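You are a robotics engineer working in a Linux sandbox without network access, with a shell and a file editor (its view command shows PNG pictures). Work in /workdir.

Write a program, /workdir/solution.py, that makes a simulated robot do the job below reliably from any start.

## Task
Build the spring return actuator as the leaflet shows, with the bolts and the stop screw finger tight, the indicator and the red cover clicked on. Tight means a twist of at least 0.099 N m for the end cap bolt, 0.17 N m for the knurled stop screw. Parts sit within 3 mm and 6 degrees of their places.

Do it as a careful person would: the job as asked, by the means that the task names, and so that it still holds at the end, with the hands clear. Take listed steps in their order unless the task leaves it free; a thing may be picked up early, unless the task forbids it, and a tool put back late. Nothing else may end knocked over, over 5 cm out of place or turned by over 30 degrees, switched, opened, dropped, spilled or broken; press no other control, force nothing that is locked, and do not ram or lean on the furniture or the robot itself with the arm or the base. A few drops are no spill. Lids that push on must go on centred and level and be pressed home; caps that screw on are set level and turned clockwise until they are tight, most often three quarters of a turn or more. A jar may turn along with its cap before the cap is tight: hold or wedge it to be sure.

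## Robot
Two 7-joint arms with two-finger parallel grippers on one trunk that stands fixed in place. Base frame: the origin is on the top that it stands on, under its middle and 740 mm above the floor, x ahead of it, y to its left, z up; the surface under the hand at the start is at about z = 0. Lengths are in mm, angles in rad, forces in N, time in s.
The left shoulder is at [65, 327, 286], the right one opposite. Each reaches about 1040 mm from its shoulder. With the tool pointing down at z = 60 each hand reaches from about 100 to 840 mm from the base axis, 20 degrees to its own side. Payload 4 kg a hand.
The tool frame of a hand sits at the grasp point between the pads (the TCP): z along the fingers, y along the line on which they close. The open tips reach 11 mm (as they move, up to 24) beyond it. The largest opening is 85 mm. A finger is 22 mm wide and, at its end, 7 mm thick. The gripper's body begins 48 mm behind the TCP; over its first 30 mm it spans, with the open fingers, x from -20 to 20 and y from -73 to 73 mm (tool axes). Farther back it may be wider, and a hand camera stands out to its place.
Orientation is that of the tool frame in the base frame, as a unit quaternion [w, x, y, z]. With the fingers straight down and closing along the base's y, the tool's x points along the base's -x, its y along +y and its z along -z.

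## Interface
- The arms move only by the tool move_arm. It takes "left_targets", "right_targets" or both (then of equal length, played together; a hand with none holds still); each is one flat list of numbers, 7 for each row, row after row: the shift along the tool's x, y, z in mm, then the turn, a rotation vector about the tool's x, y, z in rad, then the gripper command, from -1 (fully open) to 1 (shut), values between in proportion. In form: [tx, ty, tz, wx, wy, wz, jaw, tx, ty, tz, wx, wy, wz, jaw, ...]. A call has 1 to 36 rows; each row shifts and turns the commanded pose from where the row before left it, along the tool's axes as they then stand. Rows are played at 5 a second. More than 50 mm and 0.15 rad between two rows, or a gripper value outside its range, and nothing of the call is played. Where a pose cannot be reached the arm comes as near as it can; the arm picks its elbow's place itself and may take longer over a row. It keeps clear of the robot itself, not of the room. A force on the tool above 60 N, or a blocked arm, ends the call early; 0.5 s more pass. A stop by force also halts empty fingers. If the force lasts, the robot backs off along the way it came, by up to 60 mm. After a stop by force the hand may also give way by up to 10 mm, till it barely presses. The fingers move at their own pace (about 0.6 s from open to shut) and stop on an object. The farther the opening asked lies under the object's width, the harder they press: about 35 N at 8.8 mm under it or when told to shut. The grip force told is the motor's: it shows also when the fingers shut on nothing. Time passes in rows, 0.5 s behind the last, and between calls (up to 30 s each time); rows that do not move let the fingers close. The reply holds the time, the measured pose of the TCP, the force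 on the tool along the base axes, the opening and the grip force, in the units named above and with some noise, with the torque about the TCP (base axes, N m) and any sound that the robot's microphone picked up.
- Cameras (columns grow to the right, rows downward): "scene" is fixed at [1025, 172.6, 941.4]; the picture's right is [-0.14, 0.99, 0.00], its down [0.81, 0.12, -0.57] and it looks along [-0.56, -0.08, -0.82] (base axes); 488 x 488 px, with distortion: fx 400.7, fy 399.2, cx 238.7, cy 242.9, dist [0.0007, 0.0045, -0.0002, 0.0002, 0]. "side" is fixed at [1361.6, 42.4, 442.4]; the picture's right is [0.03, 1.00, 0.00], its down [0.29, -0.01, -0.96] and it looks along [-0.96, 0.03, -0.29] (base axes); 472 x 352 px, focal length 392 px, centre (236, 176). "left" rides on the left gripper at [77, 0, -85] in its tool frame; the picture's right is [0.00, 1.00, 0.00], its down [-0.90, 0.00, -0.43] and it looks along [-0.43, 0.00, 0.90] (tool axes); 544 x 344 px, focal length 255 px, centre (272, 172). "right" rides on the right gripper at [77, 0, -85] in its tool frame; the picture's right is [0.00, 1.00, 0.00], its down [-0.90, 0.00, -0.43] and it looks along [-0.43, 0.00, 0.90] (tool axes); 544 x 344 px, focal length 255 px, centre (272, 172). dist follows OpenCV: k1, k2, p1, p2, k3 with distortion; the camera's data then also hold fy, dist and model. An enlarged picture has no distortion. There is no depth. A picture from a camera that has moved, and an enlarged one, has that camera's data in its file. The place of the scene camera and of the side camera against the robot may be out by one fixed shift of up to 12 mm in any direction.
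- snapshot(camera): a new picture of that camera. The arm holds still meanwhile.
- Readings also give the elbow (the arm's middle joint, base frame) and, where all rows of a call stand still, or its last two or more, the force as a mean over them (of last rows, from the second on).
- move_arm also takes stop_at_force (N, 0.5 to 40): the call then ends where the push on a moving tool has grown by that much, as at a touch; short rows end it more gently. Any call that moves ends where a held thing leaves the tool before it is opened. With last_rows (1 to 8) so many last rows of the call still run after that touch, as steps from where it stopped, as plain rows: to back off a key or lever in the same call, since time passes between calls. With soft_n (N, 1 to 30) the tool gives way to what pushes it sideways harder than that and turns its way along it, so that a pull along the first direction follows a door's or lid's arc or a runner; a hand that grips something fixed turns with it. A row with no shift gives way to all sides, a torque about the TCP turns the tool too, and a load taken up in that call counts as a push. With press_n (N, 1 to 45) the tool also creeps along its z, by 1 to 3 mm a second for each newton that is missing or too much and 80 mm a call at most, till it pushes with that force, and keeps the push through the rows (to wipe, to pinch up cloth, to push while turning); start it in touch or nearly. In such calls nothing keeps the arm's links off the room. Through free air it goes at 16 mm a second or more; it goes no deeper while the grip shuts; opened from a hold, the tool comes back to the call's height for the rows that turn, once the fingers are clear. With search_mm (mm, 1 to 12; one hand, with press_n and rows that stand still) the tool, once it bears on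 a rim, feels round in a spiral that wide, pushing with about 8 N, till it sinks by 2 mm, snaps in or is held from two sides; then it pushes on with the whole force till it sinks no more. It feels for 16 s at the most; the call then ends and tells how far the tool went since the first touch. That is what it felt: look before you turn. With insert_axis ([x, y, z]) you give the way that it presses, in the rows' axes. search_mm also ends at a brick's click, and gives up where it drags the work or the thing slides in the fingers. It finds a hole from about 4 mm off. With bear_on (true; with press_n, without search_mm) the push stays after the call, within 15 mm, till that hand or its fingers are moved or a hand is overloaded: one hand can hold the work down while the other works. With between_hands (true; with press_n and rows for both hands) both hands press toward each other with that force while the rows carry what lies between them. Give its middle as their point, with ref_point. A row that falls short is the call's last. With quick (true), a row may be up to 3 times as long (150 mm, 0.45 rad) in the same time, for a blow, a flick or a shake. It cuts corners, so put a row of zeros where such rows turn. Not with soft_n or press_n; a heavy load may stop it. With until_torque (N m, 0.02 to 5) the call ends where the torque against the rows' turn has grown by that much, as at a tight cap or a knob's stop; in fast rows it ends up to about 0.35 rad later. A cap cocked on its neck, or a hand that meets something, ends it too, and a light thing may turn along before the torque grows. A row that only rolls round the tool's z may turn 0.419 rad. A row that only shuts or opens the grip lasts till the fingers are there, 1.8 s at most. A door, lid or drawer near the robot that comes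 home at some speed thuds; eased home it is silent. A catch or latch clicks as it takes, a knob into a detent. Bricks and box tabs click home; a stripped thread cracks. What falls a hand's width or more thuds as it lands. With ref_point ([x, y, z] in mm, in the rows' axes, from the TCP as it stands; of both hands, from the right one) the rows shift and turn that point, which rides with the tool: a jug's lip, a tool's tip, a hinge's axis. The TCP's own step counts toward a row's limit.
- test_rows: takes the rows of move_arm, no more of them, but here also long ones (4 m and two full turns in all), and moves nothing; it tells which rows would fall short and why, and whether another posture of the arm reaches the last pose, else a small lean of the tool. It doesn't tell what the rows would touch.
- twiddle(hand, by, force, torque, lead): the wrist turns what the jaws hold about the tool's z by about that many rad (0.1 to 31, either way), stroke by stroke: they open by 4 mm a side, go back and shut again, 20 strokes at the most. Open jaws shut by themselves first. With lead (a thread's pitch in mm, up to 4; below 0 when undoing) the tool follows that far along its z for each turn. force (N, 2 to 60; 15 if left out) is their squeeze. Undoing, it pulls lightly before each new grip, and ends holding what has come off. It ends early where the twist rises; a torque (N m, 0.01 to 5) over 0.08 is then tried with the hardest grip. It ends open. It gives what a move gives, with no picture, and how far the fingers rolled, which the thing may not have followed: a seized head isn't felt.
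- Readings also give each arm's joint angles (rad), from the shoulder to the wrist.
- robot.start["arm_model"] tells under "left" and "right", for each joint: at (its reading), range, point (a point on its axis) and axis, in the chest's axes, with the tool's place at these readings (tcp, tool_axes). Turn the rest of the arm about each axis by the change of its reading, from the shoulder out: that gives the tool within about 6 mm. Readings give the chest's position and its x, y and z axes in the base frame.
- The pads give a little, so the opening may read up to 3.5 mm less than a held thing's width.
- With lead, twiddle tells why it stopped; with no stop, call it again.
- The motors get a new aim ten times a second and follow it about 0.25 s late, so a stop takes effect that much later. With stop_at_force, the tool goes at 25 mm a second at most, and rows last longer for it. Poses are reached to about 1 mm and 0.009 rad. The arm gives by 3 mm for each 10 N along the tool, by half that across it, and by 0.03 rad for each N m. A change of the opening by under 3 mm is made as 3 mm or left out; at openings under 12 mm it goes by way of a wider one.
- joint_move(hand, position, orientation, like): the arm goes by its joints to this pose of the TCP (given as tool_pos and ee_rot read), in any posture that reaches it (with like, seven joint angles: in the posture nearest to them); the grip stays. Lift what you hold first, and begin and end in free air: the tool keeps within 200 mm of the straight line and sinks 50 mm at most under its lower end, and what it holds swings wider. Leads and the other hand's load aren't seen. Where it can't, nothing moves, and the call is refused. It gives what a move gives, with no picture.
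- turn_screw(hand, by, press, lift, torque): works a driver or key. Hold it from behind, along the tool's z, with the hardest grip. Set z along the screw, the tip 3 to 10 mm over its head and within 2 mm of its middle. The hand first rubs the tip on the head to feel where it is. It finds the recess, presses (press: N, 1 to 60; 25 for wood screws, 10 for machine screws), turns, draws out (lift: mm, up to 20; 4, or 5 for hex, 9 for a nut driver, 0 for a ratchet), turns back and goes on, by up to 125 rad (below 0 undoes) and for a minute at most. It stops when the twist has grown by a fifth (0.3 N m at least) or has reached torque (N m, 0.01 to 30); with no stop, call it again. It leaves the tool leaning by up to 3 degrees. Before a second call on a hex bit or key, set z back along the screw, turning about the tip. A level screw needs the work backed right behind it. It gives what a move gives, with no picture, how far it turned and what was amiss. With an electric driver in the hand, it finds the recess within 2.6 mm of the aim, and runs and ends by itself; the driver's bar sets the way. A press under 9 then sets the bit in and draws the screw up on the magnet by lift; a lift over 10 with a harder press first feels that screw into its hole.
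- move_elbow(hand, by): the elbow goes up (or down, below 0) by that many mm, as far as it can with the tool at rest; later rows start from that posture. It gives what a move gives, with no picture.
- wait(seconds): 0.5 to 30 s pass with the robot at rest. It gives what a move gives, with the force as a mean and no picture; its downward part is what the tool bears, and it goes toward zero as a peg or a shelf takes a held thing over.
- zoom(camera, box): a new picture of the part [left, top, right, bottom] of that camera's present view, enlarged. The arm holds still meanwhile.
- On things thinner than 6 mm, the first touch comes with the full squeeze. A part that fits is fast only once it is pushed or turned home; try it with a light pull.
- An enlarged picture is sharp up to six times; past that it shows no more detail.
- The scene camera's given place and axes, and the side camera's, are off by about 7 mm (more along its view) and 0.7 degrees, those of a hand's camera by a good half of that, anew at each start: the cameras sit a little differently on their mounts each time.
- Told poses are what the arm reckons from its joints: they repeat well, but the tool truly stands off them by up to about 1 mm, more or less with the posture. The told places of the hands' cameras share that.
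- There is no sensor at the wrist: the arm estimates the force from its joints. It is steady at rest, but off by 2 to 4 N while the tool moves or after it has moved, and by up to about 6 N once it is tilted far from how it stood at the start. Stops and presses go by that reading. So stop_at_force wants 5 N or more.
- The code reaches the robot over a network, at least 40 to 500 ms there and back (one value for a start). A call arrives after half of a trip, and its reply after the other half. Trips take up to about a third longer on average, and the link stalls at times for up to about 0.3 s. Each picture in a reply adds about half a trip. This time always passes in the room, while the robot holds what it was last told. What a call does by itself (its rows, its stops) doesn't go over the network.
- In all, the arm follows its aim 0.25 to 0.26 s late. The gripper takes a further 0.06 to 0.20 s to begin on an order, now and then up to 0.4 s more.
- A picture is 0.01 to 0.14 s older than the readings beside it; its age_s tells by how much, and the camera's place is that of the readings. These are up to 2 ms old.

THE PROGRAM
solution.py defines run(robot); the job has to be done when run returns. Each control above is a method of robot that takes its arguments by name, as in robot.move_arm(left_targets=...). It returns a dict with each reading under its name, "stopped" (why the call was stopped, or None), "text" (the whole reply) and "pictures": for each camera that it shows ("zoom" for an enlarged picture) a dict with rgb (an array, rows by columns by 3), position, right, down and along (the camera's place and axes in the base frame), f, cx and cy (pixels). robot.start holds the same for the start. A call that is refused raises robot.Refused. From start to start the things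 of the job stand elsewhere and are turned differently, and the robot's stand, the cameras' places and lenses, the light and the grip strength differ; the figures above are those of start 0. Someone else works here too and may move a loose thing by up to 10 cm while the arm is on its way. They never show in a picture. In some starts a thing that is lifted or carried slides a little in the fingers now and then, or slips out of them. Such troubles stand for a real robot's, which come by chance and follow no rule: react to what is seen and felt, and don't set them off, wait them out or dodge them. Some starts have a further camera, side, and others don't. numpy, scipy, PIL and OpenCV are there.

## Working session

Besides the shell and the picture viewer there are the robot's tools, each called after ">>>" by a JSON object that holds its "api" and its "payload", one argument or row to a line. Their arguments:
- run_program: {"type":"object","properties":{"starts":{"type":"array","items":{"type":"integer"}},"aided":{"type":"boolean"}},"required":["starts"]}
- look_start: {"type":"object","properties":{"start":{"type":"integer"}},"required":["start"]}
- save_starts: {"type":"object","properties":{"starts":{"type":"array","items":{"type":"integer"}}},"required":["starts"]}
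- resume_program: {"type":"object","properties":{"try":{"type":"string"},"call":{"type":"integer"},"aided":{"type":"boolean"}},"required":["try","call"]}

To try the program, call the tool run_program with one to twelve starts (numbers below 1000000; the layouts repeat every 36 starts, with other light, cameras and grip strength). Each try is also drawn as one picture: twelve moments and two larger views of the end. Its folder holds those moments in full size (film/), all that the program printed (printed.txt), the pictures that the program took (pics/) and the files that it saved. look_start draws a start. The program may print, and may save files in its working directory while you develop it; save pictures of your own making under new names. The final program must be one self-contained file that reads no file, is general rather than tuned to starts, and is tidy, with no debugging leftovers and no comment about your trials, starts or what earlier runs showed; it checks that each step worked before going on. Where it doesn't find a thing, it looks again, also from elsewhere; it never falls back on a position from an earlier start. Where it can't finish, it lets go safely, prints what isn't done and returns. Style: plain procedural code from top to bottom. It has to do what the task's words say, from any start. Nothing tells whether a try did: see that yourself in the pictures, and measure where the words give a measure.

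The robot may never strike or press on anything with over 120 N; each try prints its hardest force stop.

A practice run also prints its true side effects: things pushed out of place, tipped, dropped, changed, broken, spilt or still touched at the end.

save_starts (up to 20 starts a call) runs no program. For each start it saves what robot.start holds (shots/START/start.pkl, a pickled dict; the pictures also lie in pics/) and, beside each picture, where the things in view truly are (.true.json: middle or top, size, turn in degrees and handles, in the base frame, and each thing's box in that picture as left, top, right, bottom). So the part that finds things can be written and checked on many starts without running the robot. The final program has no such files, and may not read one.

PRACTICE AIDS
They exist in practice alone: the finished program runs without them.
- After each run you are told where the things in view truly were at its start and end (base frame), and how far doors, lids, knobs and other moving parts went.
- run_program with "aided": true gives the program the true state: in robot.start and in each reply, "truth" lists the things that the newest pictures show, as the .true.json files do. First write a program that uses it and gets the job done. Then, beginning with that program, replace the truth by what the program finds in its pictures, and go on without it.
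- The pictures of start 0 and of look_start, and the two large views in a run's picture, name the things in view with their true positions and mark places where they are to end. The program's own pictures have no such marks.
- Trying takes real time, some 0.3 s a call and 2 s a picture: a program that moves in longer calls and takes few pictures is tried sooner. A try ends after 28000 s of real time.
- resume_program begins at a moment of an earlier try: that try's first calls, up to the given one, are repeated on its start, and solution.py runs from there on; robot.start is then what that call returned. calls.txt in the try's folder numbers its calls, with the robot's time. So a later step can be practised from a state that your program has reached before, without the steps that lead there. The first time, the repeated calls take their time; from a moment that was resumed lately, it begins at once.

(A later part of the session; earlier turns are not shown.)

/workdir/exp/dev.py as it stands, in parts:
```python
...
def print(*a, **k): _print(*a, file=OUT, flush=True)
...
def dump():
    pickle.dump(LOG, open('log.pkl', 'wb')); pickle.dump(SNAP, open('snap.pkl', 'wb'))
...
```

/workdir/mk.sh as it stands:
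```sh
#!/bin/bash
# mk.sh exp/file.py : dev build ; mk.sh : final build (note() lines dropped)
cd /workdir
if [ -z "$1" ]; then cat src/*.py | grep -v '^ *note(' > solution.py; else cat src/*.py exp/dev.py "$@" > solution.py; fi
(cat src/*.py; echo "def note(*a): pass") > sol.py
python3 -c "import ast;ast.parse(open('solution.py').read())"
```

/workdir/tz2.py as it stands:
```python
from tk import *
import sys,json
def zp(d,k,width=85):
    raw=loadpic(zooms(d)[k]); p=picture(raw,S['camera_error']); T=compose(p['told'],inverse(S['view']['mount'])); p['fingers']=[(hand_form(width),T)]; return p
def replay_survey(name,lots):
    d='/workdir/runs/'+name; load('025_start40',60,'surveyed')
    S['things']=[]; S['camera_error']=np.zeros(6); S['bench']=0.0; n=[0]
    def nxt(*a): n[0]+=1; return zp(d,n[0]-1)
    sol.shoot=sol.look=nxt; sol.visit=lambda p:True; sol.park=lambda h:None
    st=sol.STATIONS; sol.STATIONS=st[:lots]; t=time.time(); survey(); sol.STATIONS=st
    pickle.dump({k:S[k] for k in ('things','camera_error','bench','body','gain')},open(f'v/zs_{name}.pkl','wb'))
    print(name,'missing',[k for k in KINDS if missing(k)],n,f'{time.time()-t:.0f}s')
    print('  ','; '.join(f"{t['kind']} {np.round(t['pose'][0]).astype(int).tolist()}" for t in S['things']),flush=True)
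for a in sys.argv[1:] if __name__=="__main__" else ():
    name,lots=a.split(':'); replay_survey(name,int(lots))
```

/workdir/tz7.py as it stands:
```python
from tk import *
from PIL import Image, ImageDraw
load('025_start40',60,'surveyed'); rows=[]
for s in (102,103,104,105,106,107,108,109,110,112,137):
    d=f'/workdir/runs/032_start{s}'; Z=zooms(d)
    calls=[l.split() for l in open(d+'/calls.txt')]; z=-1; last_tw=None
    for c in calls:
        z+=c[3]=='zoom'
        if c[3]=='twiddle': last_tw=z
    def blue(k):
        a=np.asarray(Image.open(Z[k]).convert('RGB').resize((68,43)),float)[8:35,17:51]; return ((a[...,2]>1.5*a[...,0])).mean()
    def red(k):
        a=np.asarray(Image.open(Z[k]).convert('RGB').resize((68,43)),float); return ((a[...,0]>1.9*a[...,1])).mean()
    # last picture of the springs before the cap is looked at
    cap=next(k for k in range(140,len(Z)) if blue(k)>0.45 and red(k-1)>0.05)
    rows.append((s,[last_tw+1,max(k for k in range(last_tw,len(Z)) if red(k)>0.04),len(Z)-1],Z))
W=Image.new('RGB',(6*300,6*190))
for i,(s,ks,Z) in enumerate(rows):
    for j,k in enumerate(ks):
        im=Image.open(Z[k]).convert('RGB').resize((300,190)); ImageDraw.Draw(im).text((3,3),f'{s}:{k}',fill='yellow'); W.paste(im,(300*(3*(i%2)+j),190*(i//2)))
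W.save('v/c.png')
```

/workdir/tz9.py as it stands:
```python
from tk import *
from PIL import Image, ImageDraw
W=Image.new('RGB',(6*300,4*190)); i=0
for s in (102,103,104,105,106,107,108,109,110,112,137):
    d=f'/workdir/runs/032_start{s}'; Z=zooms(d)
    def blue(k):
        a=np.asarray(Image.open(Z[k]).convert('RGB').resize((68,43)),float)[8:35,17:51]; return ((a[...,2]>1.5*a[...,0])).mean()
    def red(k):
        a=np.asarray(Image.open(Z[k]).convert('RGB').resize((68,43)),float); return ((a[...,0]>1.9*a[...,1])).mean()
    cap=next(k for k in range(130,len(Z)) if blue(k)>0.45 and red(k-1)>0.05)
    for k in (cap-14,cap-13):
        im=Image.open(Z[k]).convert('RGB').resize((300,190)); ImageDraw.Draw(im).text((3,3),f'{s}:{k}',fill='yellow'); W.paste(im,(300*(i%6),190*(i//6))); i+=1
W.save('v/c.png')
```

View /workdir/v/a.png

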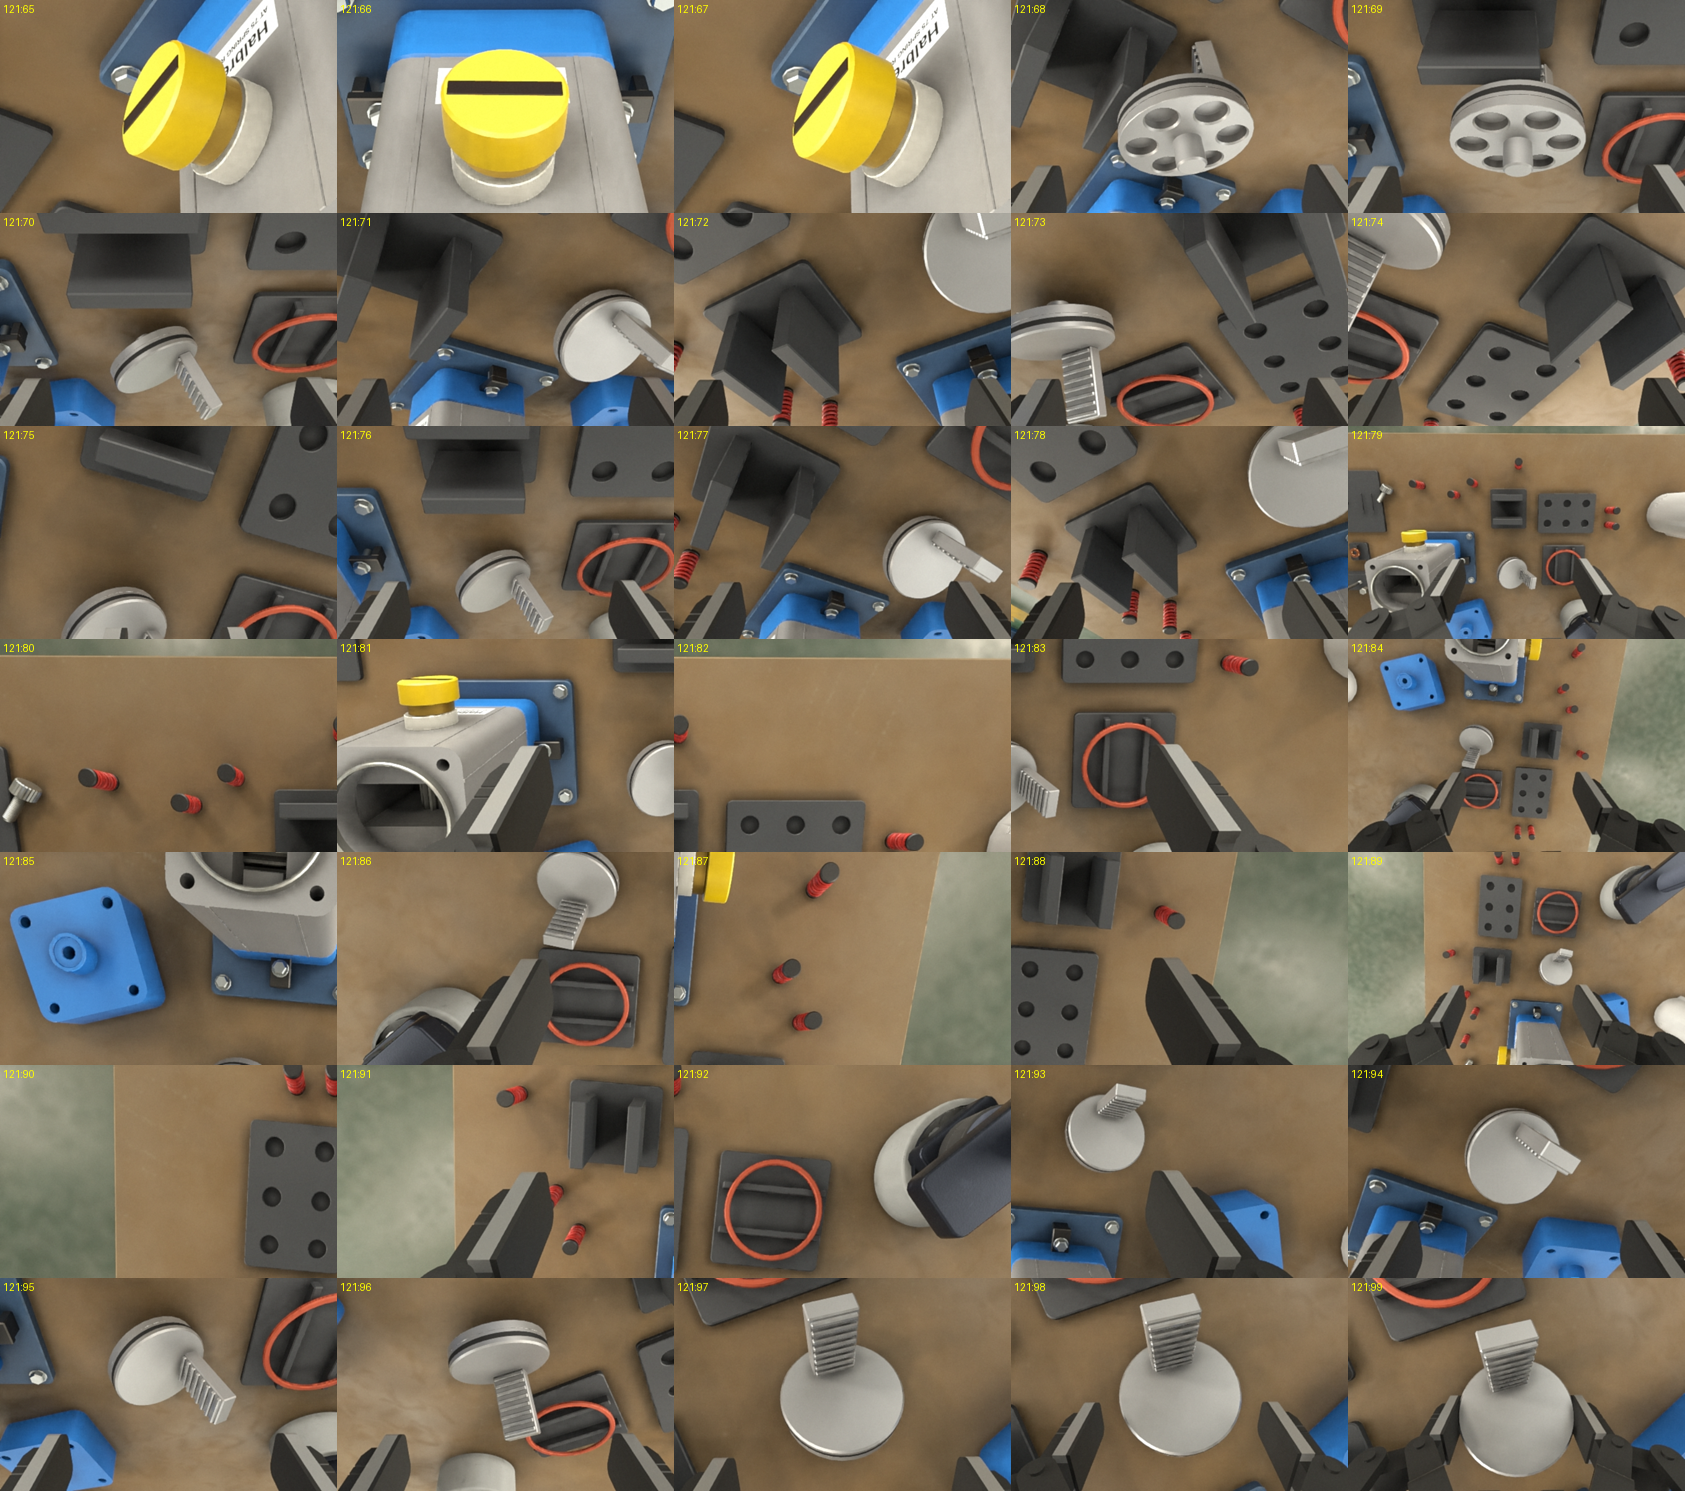

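```bash
cd /workdir && export OMP_NUM_THREADS=1 && sed -i 's/for s in (102,103,104,105,106,107,108,109,110,112,137):/for s in map(int,sys.argv[2:]):/; s#runs/032_start{s}#runs/{sys.argv[1]}_start{s}#; 1a import sys' tz7.py tz9.py && python3 tz7.py 033 113 114 115 116 117 118 119 120 122 123 124 && cp v/c.png v/c7.png && python3 tz9.py 033 113 114 115 116 117 118 119 120 122 123 124 && cp v/c.png v/c9.png
```

```text
(no output)
```

View /workdir/v/c7.png

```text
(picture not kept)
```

View /workdir/v/c9.png

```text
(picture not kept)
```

```bash
cd /workdir && grep -n "^def \|^# ---" solution.py | sed -n 60,150p | tr '\n' ' ' | cut -c1-6000
```

```text
600:def scan(form, poses, pics, ways, reach, blockers=(), points_used=150): 621:def likeness(rgb, colour): 631:def silhouette(pic, solids): 643:def shoot(box): 649:def look(point, radius): 659:# ---------------------------------------------------------------- getting about 669:def hand_form(width): 681:def hand_balls(width): 694:def others(*left_out): 699:def own_parts(): 704:def gaps(X, radii, obstacles): 720:def hand_gaps(poses, width, obstacles, load=None): 729:def forearm_gap(hand, postures_tried): 734:def working_hand(): 739:def held_load(): 743:def nearest_posture(hand, pose, joints): 748:def joint_route(hand, start, end): 767:def checked(reply): 774:def plan_way(hand, goal): 791:def follow(hand, way, goal): 803:def draw_clear(hand): 813:def travel(hand, goal): 830:def park(hand): 840:def view_pose(point, az, lean, away): 846:def visit(pose): 868:def begin(robot): 880:# ---------------------------------------------------------------- finding things 887:def standing(things): 892:def middle_of(kind, pose): 896:def colour_maps(colour, pics, region, floor): 924:def resting_poses(kind, up, lift): 933:def halo(form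, R): 943:def any_way_up(kind, step): 950:def votes(kind, pics, region, wanted, floor, ways): 975:def in_sight(kind, pose, pic, blockers): 985:def colour_share(kind, pose, pics, blockers): 994:def blockers_near(pose, *left_out): 1001:def spun(pose, degrees, axis=EZ): 1005:def overlaps(kind, pose): 1015:def hovers(kind, pose, *left_out): 1021:def core_of(kind, pose): 1025:def turned_about(kind, pose): 1033:def tumbled(kind, pose): 1041:def examine(kind, pose, pics, any_way=False): 1061:def sightings(kind, pics, region, wanted, floor, astray): 1077:def detect(kind, pics, wanted, region=WHOLE_BENCH, floor=0, astray=False): 1095:def known(kind): 1099:def missing(kind): 1103:def forget(thing): 1107:def pad_sightings(pics): 1121:def adjust_camera(pics, pads): 1160:# ---------------------------------------------------------------- looking round 1170:def overview(pose): 1179:def look_round(stations): 1193:def balance_colours(pics): 1201:def calibrate(whole_views): 1214:def in_body(point, R=np.eye(3)): 1218:def side_hole_share(turned, pics): 1225:def find_side_hole(pics): 1237:def find_leaflet(whole_views, least): 1245:def find_body(pics): 1261:def survey(): 1279:def top_height(): 1284:def places_to_look(near): 1299:def loose_parts(): 1303:def seems_gone(thing, pics): 1310:def search(kind, near=None): 1325:def close_pictures(thing, leans=(-10, 5, 20)): 1343:def refit(thing, pose, pics, free, reach): 1350:def settled(kind, pose): 1362:def bar_evidence(thing, pose, pics): 1375:def rack_evidence(thing, pose, pics): 1383:def hollow_evidence(thing, pose, pics): 1399:def told_apart(thing, pics): 1415:def leaning(kind, pose, by): 1422:def any_tilt(thing, pose, pics): 1434:def make_out(thing): 1450:def find_rib(stand, pics): 1458:def pin_down(thing, pics): 1473:def inspect(thing): 1497:#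 ---------------------------------------------------------------- taking and putting down 1505:def end_to_end(z0, z1): 1536:def hold_pose(grip, tilt, past, low, flip, spin): 1552:def hold_sorts(grip, anywhere): 1573:def backed(pose, by): 1578:def crowding(poses, width, obstacles, ample=7, load=None): 1587:def stance(poses): 1596:def best_delivery(thing, hold, width, goals, out): 1610:def lifting(pose, from_under): 1617:def overhung(thing): 1625:def best_approach(thing, pose, width): 
```

```bash
cd /workdir; sed -n 659,880p solution.py
```

```text
# ---------------------------------------------------------------- getting about

FAR = 40.0  # gaps wider than this are not told apart
POSTS = [(shape([(0, 110, 52), (110, 900, 22)]), (np.zeros(3), np.eye(3)))] + [
    (shape([(0, 400, 52)]), (place * (1, 1, 0), np.eye(3))) for place in SHOULDER.values()]
REST = {"left": (vec(400, 500, 400), tool_down(300)), "right": (vec(110, -820, 400), tool_down(275))}
HIGH_UP = vec(420, 150, 400), tool_down(320)


@functools.lru_cache(None)
def hand_form(width):
    """Boxes round the fingers and their links at an opening, in the tool frame; the pads come first."""
    tip, inner, outer = tip_reach(width), width / 2, 63 + 0.11 * width
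    knuckle = inner + 31
    rows = [(11, inner, inner + 6.5, tip - 40, tip), (7, inner + 6.5, inner + 12.5, tip - 40, tip - 8),
            (15, inner, 0.75 * knuckle + 0.25 * outer, tip - 62, tip - 40),
            (20, 0, 0.35 * knuckle + 0.65 * outer, tip - 80, tip - 62), (20, 0, outer, -105, tip - 80)]
    return shape(solids=[((-x, min(side * y0, side * y1), z0), (x, max(side * y0, side * y1), z1))
                         for x, y0, y1, z0, z1 in rows for side in (-1, 1)])


@functools.lru_cache(None)
def hand_balls(width):
    """Middles and radii of balls that cover the hand, its camera and the wrist."""
    fittings = [(vec(64, -14, -124), vec(100, 14, -86)), (vec(-53, -18, -124), vec(-30, 18, -86)),
                (vec(30, -48, -168), vec(78, 48, -140))]
    balls = [(0, 0, -z, 42) for z in range(135, 320, 30)]
    for k, (lo, hi) in enumerate(hand_form(width)["boxes"] + fittings):
        spacing, radius = ((5.5, 0), (7.5, 0), (16, 4.5))[min(k // 2, 2)]
        grid = np.stack(np.meshgrid(*[np.linspace(a, b, int(np.ceil((b - a) / spacing)) + 1)
                                      for a, b in zip(lo, hi)]), -1).reshape(-1, 3)
        balls += [(*p, radius) for p in grid[((grid == lo) | (grid == hi)).any(1)]]
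    return np.array(balls, float)


def others(*left_out):
    """The shapes and poses of all known things but these."""
    return [(FORMS[thing["kind"]], thing["pose"]) for thing in S["things"] if all(thing is not out for out in left_out)]


def own_parts():
    """The shapes and poses of the parts of the robot that stand still."""
    return POSTS + S["parked arm"]


def gaps(X, radii, obstacles):
    """For each set of balls, its gap to the bench, to each obstacle and to each of the robot's own parts."""
    found, clear = [np.minimum((X[..., 2] - S["bench"] - radii).min(-1), FAR)], np.full(X.shape[:-2], FAR)
    low, high = (X - radii[:, None]).reshape(-1, 3).min(0), (X + radii[:, None]).reshape(-1, 3).max(0)
    for form, pose in obstacles + own_parts():
        corners = form["corners"] @ pose[1].T + pose[0]
        near_low, near_high = corners.min(0) - FAR, corners.max(0) + FAR
        found.append(clear)
        if (near_low < high).all() and (near_high > low).all():
            near = ((X > near_low - radii[:, None]) & (X < near_high + radii[:, None])).all(-1)
            gap = np.full(near.shape, FAR)
            gap[near] = distance(form, pose, X[near]) - np.broadcast_to(radii, near.shape)[near]
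            found[-1] = np.minimum(gap.min(-1), FAR)
    return np.stack(found, -1)


def hand_gaps(poses, width, obstacles, load=None):
    """The gaps of the hand at each pose, with the thing that it holds (form, pose in the tool frame)."""
    balls = hand_balls(round(width))
    if load:
        skin = load[0]["skin"][::max(1, len(load[0]["skin"]) // 80)] @ load[1][1].T + load[1][0]
        balls = np.concatenate([balls, np.column_stack([skin, np.full(len(skin), 2.0)])])
    return gaps(np.array([balls[:, :3] @ R.T + p for p, R in poses]), balls[:, 3], obstacles)


def forearm_gap(hand, postures_tried):
    X = np.array([np.linspace(*arm_points(hand, joints)[:2], 9) for joints in postures_tried])
    return gaps(X, np.full(9, 50.0), others()).min()


def working_hand():
    """The hand of the arm that isn't parked."""
    return HELPER if S["parked"] == HAND else HAND


def held_load():
    return S["held"] and (FORMS[S["held"]["kind"]], S["held"]["in_hand"])


def nearest_posture(hand, pose, joints):
    found = postures(hand, pose)
    return min(found, key=lambda entry: entry[0] + 3 * np.sum((entry[1] - joints) ** 2))[1] if found else None


def joint_route(hand, start, end):
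    """The postures to pass on a move by the joints, or None where it would come too near anything."""
    way = np.linspace(start, end, 25)
    poses = [arm_points(hand, joints)[2] for joints in way]
    wanted = np.minimum(8 + 4 * np.minimum(np.arange(25), np.arange(25)[::-1]), 24)
    obstacles = [*others(), (FORMS["litter"], (np.zeros(3), np.eye(3)))]
    if (hand_gaps(poses, opening(hand), obstacles, held_load()).min(1) < wanted).any():
        return None
    if forearm_gap(hand, way[::2]) < 5:
        return None
    places = np.array([pose[0] for pose in poses])
    for stride in (24, 12, 8, 6):
        legs = [places[k:k + stride + 1] for k in range(0, 24, stride)]
        if all(np.linalg.norm(leg - np.linspace(leg[0], leg[-1], len(leg)), axis=1).max() < 140
               and leg[:, 2].min() > min(leg[0, 2], leg[-1, 2]) - 30 for leg in legs):
            return list(way[stride::stride])
    return None


def checked(reply):
    """Raises where a move through free air was cut short."""
    if reply["stopped"]:
        raise Trouble(f"a move was cut short ({reply['stopped']})")
    return reply


def plan_way(hand, goal):
    """The lowest safe way to a pose, as (rise at the start, drop at the end, postures between); or None."""
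    start, now, found = S["aim"][hand], joint_angles(hand), postures(hand, goal)
    if not found:
        return None
    joints = min(found, key=lambda entry: entry[0] + 0.1 * np.abs(entry[1] - now).max())[1]
    rises = (0, 30, 60, 100, 150, 210, 280, 350)
    ups = [nearest_posture(hand, moved(start, EZ * rise), now) if rise else now for rise in rises]
    downs = [nearest_posture(hand, moved(goal, EZ * rise), joints) for rise in rises]
    for first, last in sorted(itertools.product(range(8), repeat=2), key=lambda k: 1.2 * rises[k[0]] + rises[k[1]]):
        if ups[first] is not None and downs[last] is not None and np.abs(downs[last] - joints).max() < 1.5:
            route = joint_route(hand, ups[first], downs[last])
            if route:
                return rises[first], rises[last], route
    return None


def follow(hand, way, goal):
    rise, drop, route = way
    if rise:
        checked(line(hand, moved(S["aim"][hand], EZ * rise)))
        route = joint_route(hand, joint_angles(hand), route[-1]) or route
    for passed in route[:-1]:
        checked(by_joints(hand, arm_points(hand, passed)[2], passed))
    checked(by_joints(hand, moved(goal, EZ * drop), route[-1]))
    if drop:
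        checked(line(hand, goal))


def draw_clear(hand):
    """Moves the tool a little way in a straight line, up and towards the open middle of the bench, if that is free."""
    here = S["aim"][hand]
    for shift in (unit(HIGH_UP[0] - here[0] + EZ) * 120, EZ * 80):
        poses = [moved(here, shift * share) for share in np.linspace(0.2, 1, 5)]
        if reachable(hand, poses[-1]) and hand_gaps(poses, opening(hand), others(), held_load()).min() > 10:
            checked(line(hand, poses[-1]))
            return


def travel(hand, goal):
    """Takes the tool to a pose in free air; by way of a place high over the bench where there is no direct way."""
    for attempt in range(4):
        try:
            way = plan_way(hand, goal) if attempt != 2 else None
            detour = None if way else plan_way(hand, HIGH_UP)
            if detour:
                follow(hand, detour, HIGH_UP)
                way = plan_way(hand, goal)
            if way:
                return follow(hand, way, goal)
        except S["robot"].Refused as refusal:
            print(f"Taking another way: {refusal}.")
        draw_clear(hand)
    raise Trouble("no clear way leads to a pose")


def park(hand):
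    """Puts an arm out of the other one's way, and counts it among the obstacles."""
    if S["parked"] != hand:
        travel(hand, REST[hand])
        elbow, wrist, _ = arm_points(hand, joint_angles(hand))
        S["parked"] = hand
        S["parked arm"] = [(shape([(-60, np.linalg.norm(b - a) + 60, 70)]), (a, frame(b - a, EX)))
                           for a, b in ((SHOULDER[hand], elbow), (elbow, wrist), (wrist, REST[hand][0]))]


def view_pose(point, az, lean, away):
    """The tool pose from which the hand's camera looks at a point from so far away."""
    R = tool_down(az, lean)
    return point - R @ (CAMERA_PLACE + CAMERA_AXIS * away), R


def visit(pose):
    """Goes to a pose for taking pictures, if that is safe, and opens the fingers out of their way; tells if it did."""
    found = postures(HAND, pose)
    if not found or found[0][0] > 6 or any(np.linalg.norm(pose[0] - place) < 50 for place in S["bumped"]):
        return False
    if hand_gaps([pose], 85, others()).min() < 20 or forearm_gap(HAND, [found[0][1]]) < 10:
        return False
    way = plan_way(HAND, pose)
    if way is None:
        return False
    try:
        follow(HAND, way, pose)
    except S["robot"].Refused:
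        return False
    except Trouble:
        S["bumped"].append(pose[0])
        raise
    if opening(HAND) < 80:
        set_jaws(HAND, 85)
    return True


def begin(robot):
    S.clear()
    S.update(robot=robot, now={key: value for key, value in robot.start.items() if key != "pictures"}, heard="",
             things=[], held=None, bench=0.0, camera_error=np.zeros(6), jaw=dict.fromkeys(SHOULDER, -1.0),
             parked=None, bumped=[])
    S["aim"], S["parked arm"] = {hand: tool(hand) for hand in SHOULDER}, []
    S["looked in vain"] = collections.defaultdict(list)
    pic = picture(robot.start["pictures"][HAND])
    S["view"] = {"mount": compose(inverse(tool(HAND)), pic["told"]), "f": pic["f"],
                 "size": vec(*pic["rgb"].shape[1::-1])}


# ---------------------------------------------------------------- finding things
```

```bash
cd /workdir && sed -n 1830,1945p solution.py; sed -n 2255,2310p solution.py; cat tk.py; cat exp/last.py
```

```text
    """A grip for putting a part down elsewhere, turned towards the goals as far as can be; or None.

    Given the side from which the goals are neared, it tries for a place from which the part can go on to them.
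    The seal goes back on its rails, where the fingers can reach under it.
    """
    kind, was, approaches, deliveries, first = thing["kind"], thing["pose"], {}, {}, None
    ups = [up for up, lifts in KINDS[kind][3] if 0 in lifts] + list(circle(1, 12)) * (kind == "indicator")
    spots = free_spots()
    if kind == "seal":
        spots = [plate["pose"][0] * (1, 1, 0) + 15 * EZ for plate in known("seal plate")]
    for up in sorted(ups, key=lambda up: min(angle_between(up, R[2]) for _, R in goals)):
        place, R = resting_poses(kind, up, 0)[0]
        rests = [(spot + place, about(EZ, yaw) @ R) for spot in spots for yaw in range(0, 360, 30)]
        for _ in range(5 if kind in TWO_WAY or angle_between(up, was[1][2]) < 115 or not KINDS[kind][2] else 0):
            grasp = plan_grasp(thing, rests, EZ, approaches, {}, anywhere=True) if rests else None
            if grasp is None:
                break
            thing["pose"], first = grasp["goal"], first or grasp
            onward = grasp if out is None else plan_grasp(thing, goals, out, {}, deliveries)
            thing["pose"] = was
            if onward and onward["cost"] < 11:
                return grasp
            rests = [rest for rest in rests if np.linalg.norm(rotvec(rest[1].T @ grasp["goal"][1])) > 0.6]
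        if first:
            return first
    return None


def put_elsewhere(thing, goals, out=None):
    """Puts a part down in a handier place, if the working hand can grip it; tells whether it could."""
    grasp = plan_set_up(thing, goals, out)
    if grasp:
        take(thing, grasp)
        put_down(grasp["goal"])
    return grasp is not None


def tips_on(point, R, axis, width):
    """The tool pose with these axes at which the finger tips first touch a point of a face that looks along an axis."""
    edge = 11 * np.sign(R[:, 0] @ axis) * R[:, 0] * (abs(R[:, 0] @ axis) > 0.05)
    return point + edge - R[:, 2] * tip_reach(width), R


def ways_to_slide(thing):
    """The best few shifts over the bench that bring a part into the open, as (cost, shift); none that would roll it."""
    kind, (place, R), obstacles, found = thing["kind"], thing["pose"], others(thing), []
    X, middle = FORMS[kind]["skin"] @ R.T + place + EZ, middle_of(kind, thing["pose"])
    least, spots = min(gaps(X, np.zeros(len(X)), obstacles)[1:].min(), 0) - 0.3, free_spots()
    for az, length in itertools.product(range(0, 360, 15), (40, 70)):
        shift = heading(az) * length
        way = X + shift * np.linspace(0.1, 1, 10)[:, None, None]
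        rolls = abs(R[2, 2]) < 0.4 and kind not in ("bolt", "piston") and abs(heading(az) @ R[:, 2]) < 0.9
        if not rolls and gaps(way, np.zeros(len(X)), obstacles)[:, 1:].min() > least:
            remote = min((np.linalg.norm(spot - middle - shift) for spot in spots), default=0)
            found.append((remote / 100 - min(room_round(middle + shift, obstacles), 50) / 8, shift))
    return sorted(found, key=lambda entry: entry[0])[:4]


def drag(thing):
    """Draws a part into the open under the shut finger tips, if they can reach it; tells whether they could."""
    hand, form, (place, R) = working_hand(), FORMS[thing["kind"]], thing["pose"]
    X, best = form["skin"] @ R.T + place, (np.inf, None, None)
    cores = form["core"][::3] @ R.T + place if form["tube"] else [core_of(thing["kind"], thing["pose"])]
    for (cost, shift), core in itertools.product(ways_to_slide(thing), cores):
        top = vec(*core[:2], X[np.linalg.norm((X - core)[:, :2], axis=1) < 16, 2].max())
        for az, lean in itertools.product(range(0, 360, 15), (0, 15, -15, 30, -30, 45, -45)):
            pose = tips_on(top, tool_down(az, lean), EZ, 0)
            poses = [moved(pose, shift * share) for share in (0, 0.3, 0.6, 1)] + [backed(pose, 45)]
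            total = cost + stance(poses)[0]
            if total < best[0]:
                total += crowding(poses, 0, others(thing))
                best = min(best, (total, pose, shift), key=lambda entry: entry[0])
    _, pose, shift = best
    if pose is None:
        return False
    set_jaws(hand, 0)
    travel(hand, backed(pose, 45))
    line(hand, moved(pose, 12 * EZ), moved(pose, -8 * EZ), step=3, stop_at_force=6)
    start = S["aim"][hand]
    line(hand, moved(start, -2.5 * EZ), moved(start, shift - 2.5 * EZ), step=4, stop_at_force=30)
    thing.update(pose=moved(thing["pose"], (tool(hand)[0] - start[0]) * (1, 1, 0)), astray=True, misses=0)
    line(hand, moved(S["aim"][hand], 10 * EZ), step=3)
    line(hand, backed(S["aim"][hand], 40), step=15)
    return True


def by_helper(action, *arguments):
    """Has the other hand do something while the one that looks is out of its way; gives what came of it."""
    park(HAND)
    outcome = action(*arguments)
    park(HELPER)
    return outcome


def clear_round(thing):
    """Puts away a loose part that lies close to another; tells whether there was one that could be gripped."""
    def gap(other):
        return distance(FORMS[other["kind"]], other["pose"], middle_of(thing["kind"], thing["pose"]))

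    for other in sorted(loose_parts(), key=gap):
        if other is not thing and "cleared away" not in other and gap(other) < 70:
            other["cleared away"] = True
            inspect(other)
            if put_elsewhere(other, [other["pose"]]):
                return True
    return False


def set_up(thing, goals, out):
    """Makes a part that can't be gripped for its goals easier to get at."""
    if not (put_elsewhere(thing, goals, out) or clear_round(thing) or by_helper(put_elsewhere, thing, goals)
            or drag(thing) or by_helper(drag, thing)):
        raise DeadEnd(f"the {thing['kind']} can't be gripped where it lies")


# ---------------------------------------------------------------- the assembly
        tighten(bolt)


def check_pinion():
    """The pinion has some end play: where it has crept out, it is pushed back by the indicator on its end."""
    indicator = known("indicator")[0]
    for _ in range(3):
        try:
            off = measure(indicator, indicator["home"])
            if off is not None and off[0][2] < 1.5:
                return
            push_home(indicator, indicator["home"], FIRM)
        except (Trouble, S["robot"].Refused) as trouble:
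            recover(trouble)
    raise DeadEnd("the pinion is not seen to be in its place")


STEPS = ("pinion", "bush", "collar", "indicator", "piston", "springs", "seal", "end cap", "bolts", "washer",
         "stop screw", "cover", "last check")


def do_step(step):
    if step == "springs":
        fit_springs()
    elif step == "seal":
        fit_seal()
    elif step == "bolts":
        fit_bolts()
    elif step == "stop screw":
        tighten(assemble(step, in_body(*HOMES[step])))
    elif step == "last check":
        check_pinion()
    else:
        assemble(step, in_body(*HOMES[step]))


def run(robot):
    begin(robot)
    to_do = list(STEPS)
    try:
        survey()
        while to_do:
            do_step(to_do[0])
            del to_do[0]
    except Exception as trouble:  # whatever it is, the part in the hand is to be put down safely
        print(f"Stopped: {trouble}.")
    try:
        if to_do:
            make_safe()
        park(HAND)
    except Exception as trouble:
        print(f"The hand could not be parked: {trouble}.")
    print("Not done: " + ", ".join(to_do) + "." if to_do else "The actuator is built.")
"kinematic chain tests"
from tr import *
from fake import Fake
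from mc import stage
def rig(d,n,tag=None):
    d=load(d,n,tag); f=Fake(0,sol); f.now=dict(S['now']); S['robot']=f; S['heard']=''; S['bumped']=[]
    for h in ('left','right'):
        pose=REST[h] if h=='right' else HIGH_UP; f.put(h,pose,postures(h,pose)[0][1]); f.now[h+'_width']=85; f.now[h+'_ft_force']=[0,0,0]
    S['now']=dict(f.now); S['aim']={h:tool(h) for h in SHOULDER}; S['jaw']=dict.fromkeys(SHOULDER,-1.0)
    sol.holding=lambda:S['held'] is not None
    sol.still_there=lambda *a:None; sol.look=lambda *a:None; sol.seen_in_hand=lambda s:(S['held']['in_hand'],1.0)
    def insp(t): t.setdefault('sunk',0); t.setdefault('score',1)
    sol.inspect=insp
    return f
def go(th,home):
    t=time.time(); print(th['kind'],show(th['pose']),flush=True); th.setdefault('sunk',0); th['score']=1
    def ins(place): print('   INSERT',f'{time.time()-t:.0f}s cpu, robot {S["robot"].t:.0f}s'); S['held']=None
    sol.insert=ins
    for k in range(7):
        try:
            if sol.fetch(th,home): return True
        except Trouble as e: print('   TROUBLE',e,f'{time.time()-t:.0f}s'); return False
    print('   LOOP'); return False
def home_of(kind): return in_body(*HOMES[kind]) if kind in HOMES else in_body(BOLT_PLACES[2]+190*EZ) if kind=='bolt' else in_body((25,0,163))
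def put(kind,p,up,yaw,k=0):
    th=[t for t in known(kind) if not t['fitted']][k]; z,R=resting_poses(kind,up,0)[0]; th['pose']=(in_body((p[0],p[1],0))[0]*(1,1,0)+z+p[2]*EZ,about(EZ,yaw)@R); return th


def note(*a):
    print(*a)


def run(robot):
    robot.start["pictures"] = robot.snapshot(camera="left")["pictures"]
    begin(robot)
    S["camera_error"], S["bench"], S["gain"] = np.array([2.694357412888608, 0.1944270070827725, -0.2853740401203422, 0.001651357919515864, 0.0018468125005208036, 0.0009245967897380766]), -0.33371441882656566, np.array([1.262493424513414, 1.2039504624549302, 1.2148054413160392])
    for kind, p, R in [('body', [400.013, 166.51, -0.334], [[0.70755, -0.706664, 0.0], [0.706664, 0.70755, 0.0], [0.0, 0.0, 1.0]]), ('foot', [400.013, 166.51, -0.334], [[0.70755, -0.706664, 0.0], [0.706664, 0.70755, 0.0], [0.0, 0.0, 1.0]]), ('leaflet', [457.516, 540.51, 129.018], [[0.704033, -0.377326, 0.601633], [0.710166, 0.375293, -0.595667], [-0.001028, 0.846629, 0.532183]]), ('end cap', [400.013, 166.51, 153.666], [[0.70755, -0.706664, 0.0], [0.706664, 0.70755, 0.0], [0.0, 0.0, 1.0]]), ('piston', [400.013, 166.51, 149.666], [[0.70755, -0.706664, 0.0], [0.706664, 0.70755, 0.0], [0.0, 0.0, 1.0]]), ('tray', [665.72, 240.956, -0.339], [[0.711469, -0.70271, 0.003122], [0.702712, 0.711474, 0.000871], [-0.002834, 0.001574, 0.999995]]), ('rack', [531.832, 375.182, -0.187], [[-0.706804, 0.707409, 0.000879], [-0.707409, -0.706801, -0.002341], [-0.001035, -0.002276, 0.999997]]), ('spring plate', [266.426, -122.501, -0.475], [[0.708681, -0.705523, -0.002994], [0.705516, 0.708687, -0.003007], [0.004243, 1.9e-05, 0.999991]]), ('seal plate', [174.292, -31.179, -0.225], [[-0.706291, -0.707921, -0.000544], [0.707918, -0.706285, -0.003608], [0.00217, -0.002933, 0.999993]]), ('piston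 holder', [369.365, -35.005, -0.519], [[-0.705513, 0.708693, -0.002411], [-0.708696, -0.705513, 0.000834], [-0.001109, 0.002297, 0.999997]]), ('washer stand', [554.088, 295.717, -0.304], [[-0.69044, 0.723389, -4.9e-05], [-0.723389, -0.69044, -0.000299], [-0.00025, -0.000171, 1.0]]), ('pinion', [410.612, 155.897, 99.666], [[0.70755, 0.0, 0.706664], [0.706664, 0.0, -0.70755], [0.0, 1.0, 0.0]]), ('indicator', [452.306, 114.151, 98.966], [[0.70755, 0.0, 0.706664], [0.706664, 0.0, -0.70755], [0.0, 1.0, 0.0]]), ('bush', [433.579, 132.901, 99.666], [[0.70755, 0.0, 0.706664], [0.706664, 0.0, -0.70755], [0.0, 1.0, 0.0]]), ('collar', [444.038, 122.43, 99.166], [[0.70755, 0.0, 0.706664], [0.706664, 0.0, -0.70755], [0.0, 1.0, 0.0]]), ('seal', [400.013, 166.51, 151.966], [[0.70755, -0.706664, 0.0], [0.706664, 0.70755, 0.0], [0.0, 0.0, 1.0]]), ('cover', [400.013, 166.51, 208.866], [[0.70755, -0.706664, 0.0], [0.706664, 0.70755, 0.0], [0.0, 0.0, 1.0]]), ('spring', [417.701, 184.177, 162.666], [[0.70755, -0.706664, 0.0], [0.706664, 0.70755, 0.0], [0.0, 0.0, 1.0]]), ('spring', [393.557, 190.662, 162.666], [[0.70755, -0.706664, 0.0], [0.706664, 0.70755, 0.0], [0.0, 0.0, 1.0]]), ('spring', [375.868, 172.996, 162.666], [[0.70755, -0.706664, 0.0], [0.706664, 0.70755, 0.0], [0.0, 0.0, 1.0]]), ('spring', [382.324, 148.843, 162.666], [[0.70755, -0.706664, 0.0], [0.706664, 0.70755, 0.0], [0.0, 0.0, 1.0]]), ('spring', [406.468, 142.358, 162.666], [[0.70755, -0.706664, 0.0], [0.706664, 0.70755, 0.0], [0.0, 0.0, 1.0]]), ('spring', [424.157, 160.024, 162.666], [[0.70755, -0.706664, 0.0], [0.706664, 0.70755, 0.0], [0.0, 0.0, 1.0]]), ('washer', [400.013, 166.51, 205.366], [[0.70755, -0.706664, 0.0], [0.706664, 0.70755, 0.0], [0.0, 0.0, 1.0]]), ('bolt', [400.044, 217.422, 189.666], [[0.70755, -0.706664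, 0.0], [0.706664, 0.70755, 0.0], [0.0, 0.0, 1.0]]), ('bolt', [349.101, 166.542, 189.666], [[0.70755, -0.706664, 0.0], [0.706664, 0.70755, 0.0], [0.0, 0.0, 1.0]]), ('bolt', [399.981, 115.598, 189.666], [[0.70755, -0.706664, 0.0], [0.706664, 0.70755, 0.0], [0.0, 0.0, 1.0]]), ('bolt', [450.924, 166.478, 189.666], [[0.70755, -0.706664, 0.0], [0.706664, 0.70755, 0.0], [0.0, 0.0, 1.0]]), ('stop screw', [400.013, 166.51, 206.866], [[0.70755, -0.706664, 0.0], [0.706664, 0.70755, 0.0], [0.0, 0.0, 1.0]])]:
        pose = np.array(p), np.array(R)
        S["things"].append(dict(kind=kind, pose=pose, home=pose, fitted=kind in JOBS, astray=False, score=1.0))
    S["body"] = known("body")[0]
    park(HELPER)
    check_pinion()
    park(HAND)
    print("checked")
```

View /workdir/runs/033_start121/film/11_713s.png

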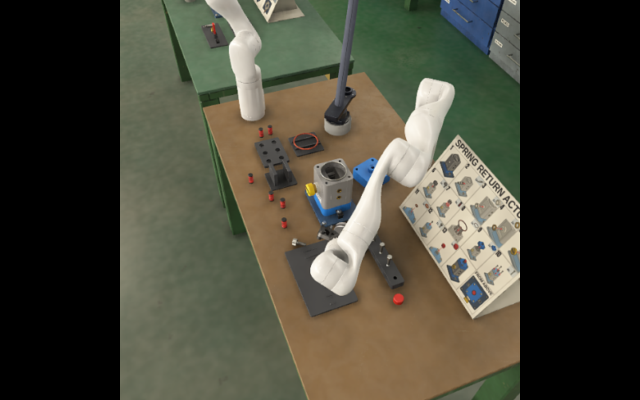

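```bash
cd /workdir && export OMP_NUM_THREADS=1 && cat > solution.py <<'E'
import pickle
def run(robot):
    st = {k: v for k, v in robot.start.items() if k != "pictures"}
    pickle.dump(st, open("st.pkl", "wb"))
    print(st["text"])
E
(python3 tz2.py 033_start121:1 > v/z121.txt 2>&1 &) ; sleep 1; echo ok
```

```text
ok
```

>>> {"api": "resume_program", "payload": {
  "try": "033_start121",
  "call": 295
}}

```text
start 121: the program ran to its end; ended at 713 s after 0 calls; force stops 0; side effects: none; picture: runs/034_start121/film.png
truly, at the start (base frame, mm): actuator pinion middle [573.0, 149.0, 19.0], turned 45.0 degrees; pinion bush middle [609.0, 194.0, 23.0], turned 45.0 degrees; thrust collar middle [650.0, 227.0, 21.0], turned 45.0 degrees; actuator piston middle [277.0, -42.0, 46.0], turned 168.0 degrees; return spring middle [428.0, -56.0, 19.0], turned 40.0 degrees; return spring middle [510.0, 32.0, 19.0], turned -129.0 degrees; return spring middle [439.0, -8.0, 19.0], turned -119.0 degrees; return spring middle [165.0, -235.0, 19.0], turned -132.0 degrees; return spring middle [385.0, -155.0, 19.0], turned -157.0 degrees; return spring middle [139.0, -212.0, 19.0], turned -133.0 degrees; end cap seal middle [138.0, -67.0, 17.0], turned 45.0 degrees; actuator end cap middle [199.0, 206.0, 26.0], turned -28.0 degrees; sealing washer middle [517.0, 260.0, 16.0], turned 45.0 degrees; indicator cap middle [689.0, 265.0, 25.0], turned 45.0 degrees; end cap bolt middle [430.0, 275.0, 34.0], turned 45.0 degrees; end cap bolt middle [462.0, 307.0, 34.0], turned 45.0 degrees
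truly, at the end (base frame, mm): actuator pinion middle [375.0, 120.0, 99.0], turned 45.0 degrees; pinion bush middle [398.0, 98.0, 100.0], turned 45.0 degrees; thrust collar middle [408.0, 87.0, 99.0], turned 45.0 degrees; actuator piston middle [495.0, 225.0, 36.0], turned -178.0 degrees; return spring middle [428.0, -56.0, 19.0], turned 40.0 degrees; return spring middle [510.0, 32.0, 19.0], turned -129.0 degrees; return spring middle [439.0, -8.0, 19.0], turned -119.0 degrees; return spring middle [165.0, -235.0, 19.0], turned -132.0 degrees; return spring middle [385.0, -155.0, 19.0], turned -157.0 degrees; return spring middle [139.0, -212.0, 19.0], turned -133.0 degrees; end cap seal middle [138.0, -67.0, 17.0], turned 45.0 degrees; actuator end cap middle [199.0, 206.0, 26.0], turned -28.0 degrees; sealing washer middle [517.0, 260.0, 16.0], turned 45.0 degrees; indicator cap middle [417.0, 78.0, 99.0], turned 45.0 degrees; end cap bolt middle [430.0, 275.0, 34.0], turned 45.0 degrees; end cap bolt middle [462.0, 307.0, 34.0], turned 45.0 degrees
clock: 712.5
left_tool_pos: [521.6, 231.3, 74.4]
left_ee_rot: [0.13, 0.895, -0.032, -0.427]
left_ft_force: [-0.2, -4.0, -1.2]
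left_moment: [0.51, 0.13, -0.38]
left_width: 80.4
left_finger_force: 0.0
left_joint angles: [-0.04, 1.374, -0.367, 0.6, -0.005, 2.051, -0.131]
left_elbow: [472.1, 353.0, 370.0]
left hand out of reach, approached as far as the arm can: row 1 (row 1: joint 6 at its end (1 is at the shoulder); short by 11.0 mm and 0.0 rad)
right_tool_pos: [110.3, -820.0, 399.6]
right_ee_rot: [0.001, 0.738, -0.675, 0.0]
right_ft_force: [0.0, 2.2, 0.1]
right_moment: [-0.47, -0.12, 0.01]
right_width: 0.0
right_finger_force: 27.5
right_joint angles: [-1.478, 0.445, -0.012, 0.988, 0.005, 1.709, -0.014]
right_elbow: [71.1, -511.0, 666.0]
left joints allow a turn about the tool's z of: [3.316, -2.967]
chest position: [0.2, 0.1, 285.7]
chest axes: [[1.0, 0.0, 0.0], [0.0, 1.0, 0.0], [0.0, 0.0, 1.0]]
```

```bash
cd /workdir && cp keep_final_F.py solution.py; cat v/z121.txt; ls -t runs | head -2
```

```text
      leaflet B[ 272. -387.  131.] up[-0.    0.85  0.53] z@-179 T58.0 0.55
      leaflet B[303. 273. 129.] up[-0.    0.85  0.53] z@-90 T58.1 0.77
033_start121 missing [] [28] 72s
   body [364, 130, 0]; foot [364, 130, 0]; leaflet [386, 538, 129]; end cap [200, 205, 0]; piston [274, -40, 72]; tray [630, 204, 0]; rack [495, 338, 0]; spring plate [230, -160, 0]; seal plate [137, -68, 0]; piston holder [332, -72, 0]; washer stand [518, 260, 0]; pinion [573, 147, 19]; indicator [689, 264, 25]; bush [610, 193, 23]; collar [651, 225, 21]; seal [138, -68, 17]; cover [613, 431, 0]; spring [138, -213, 19]; spring [164, -236, 19]; spring [439, -9, 19]; spring [510, 31, 19]; spring [428, -57, 19]; spring [385, -156, 19]; washer [518, 259, 16]; bolt [527, 371, 54]; bolt [495, 338, 54]; bolt [430, 273, 54]; bolt [463, 306, 54]; stop screw [556, 96, 11]
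034_start121
033_start120
```

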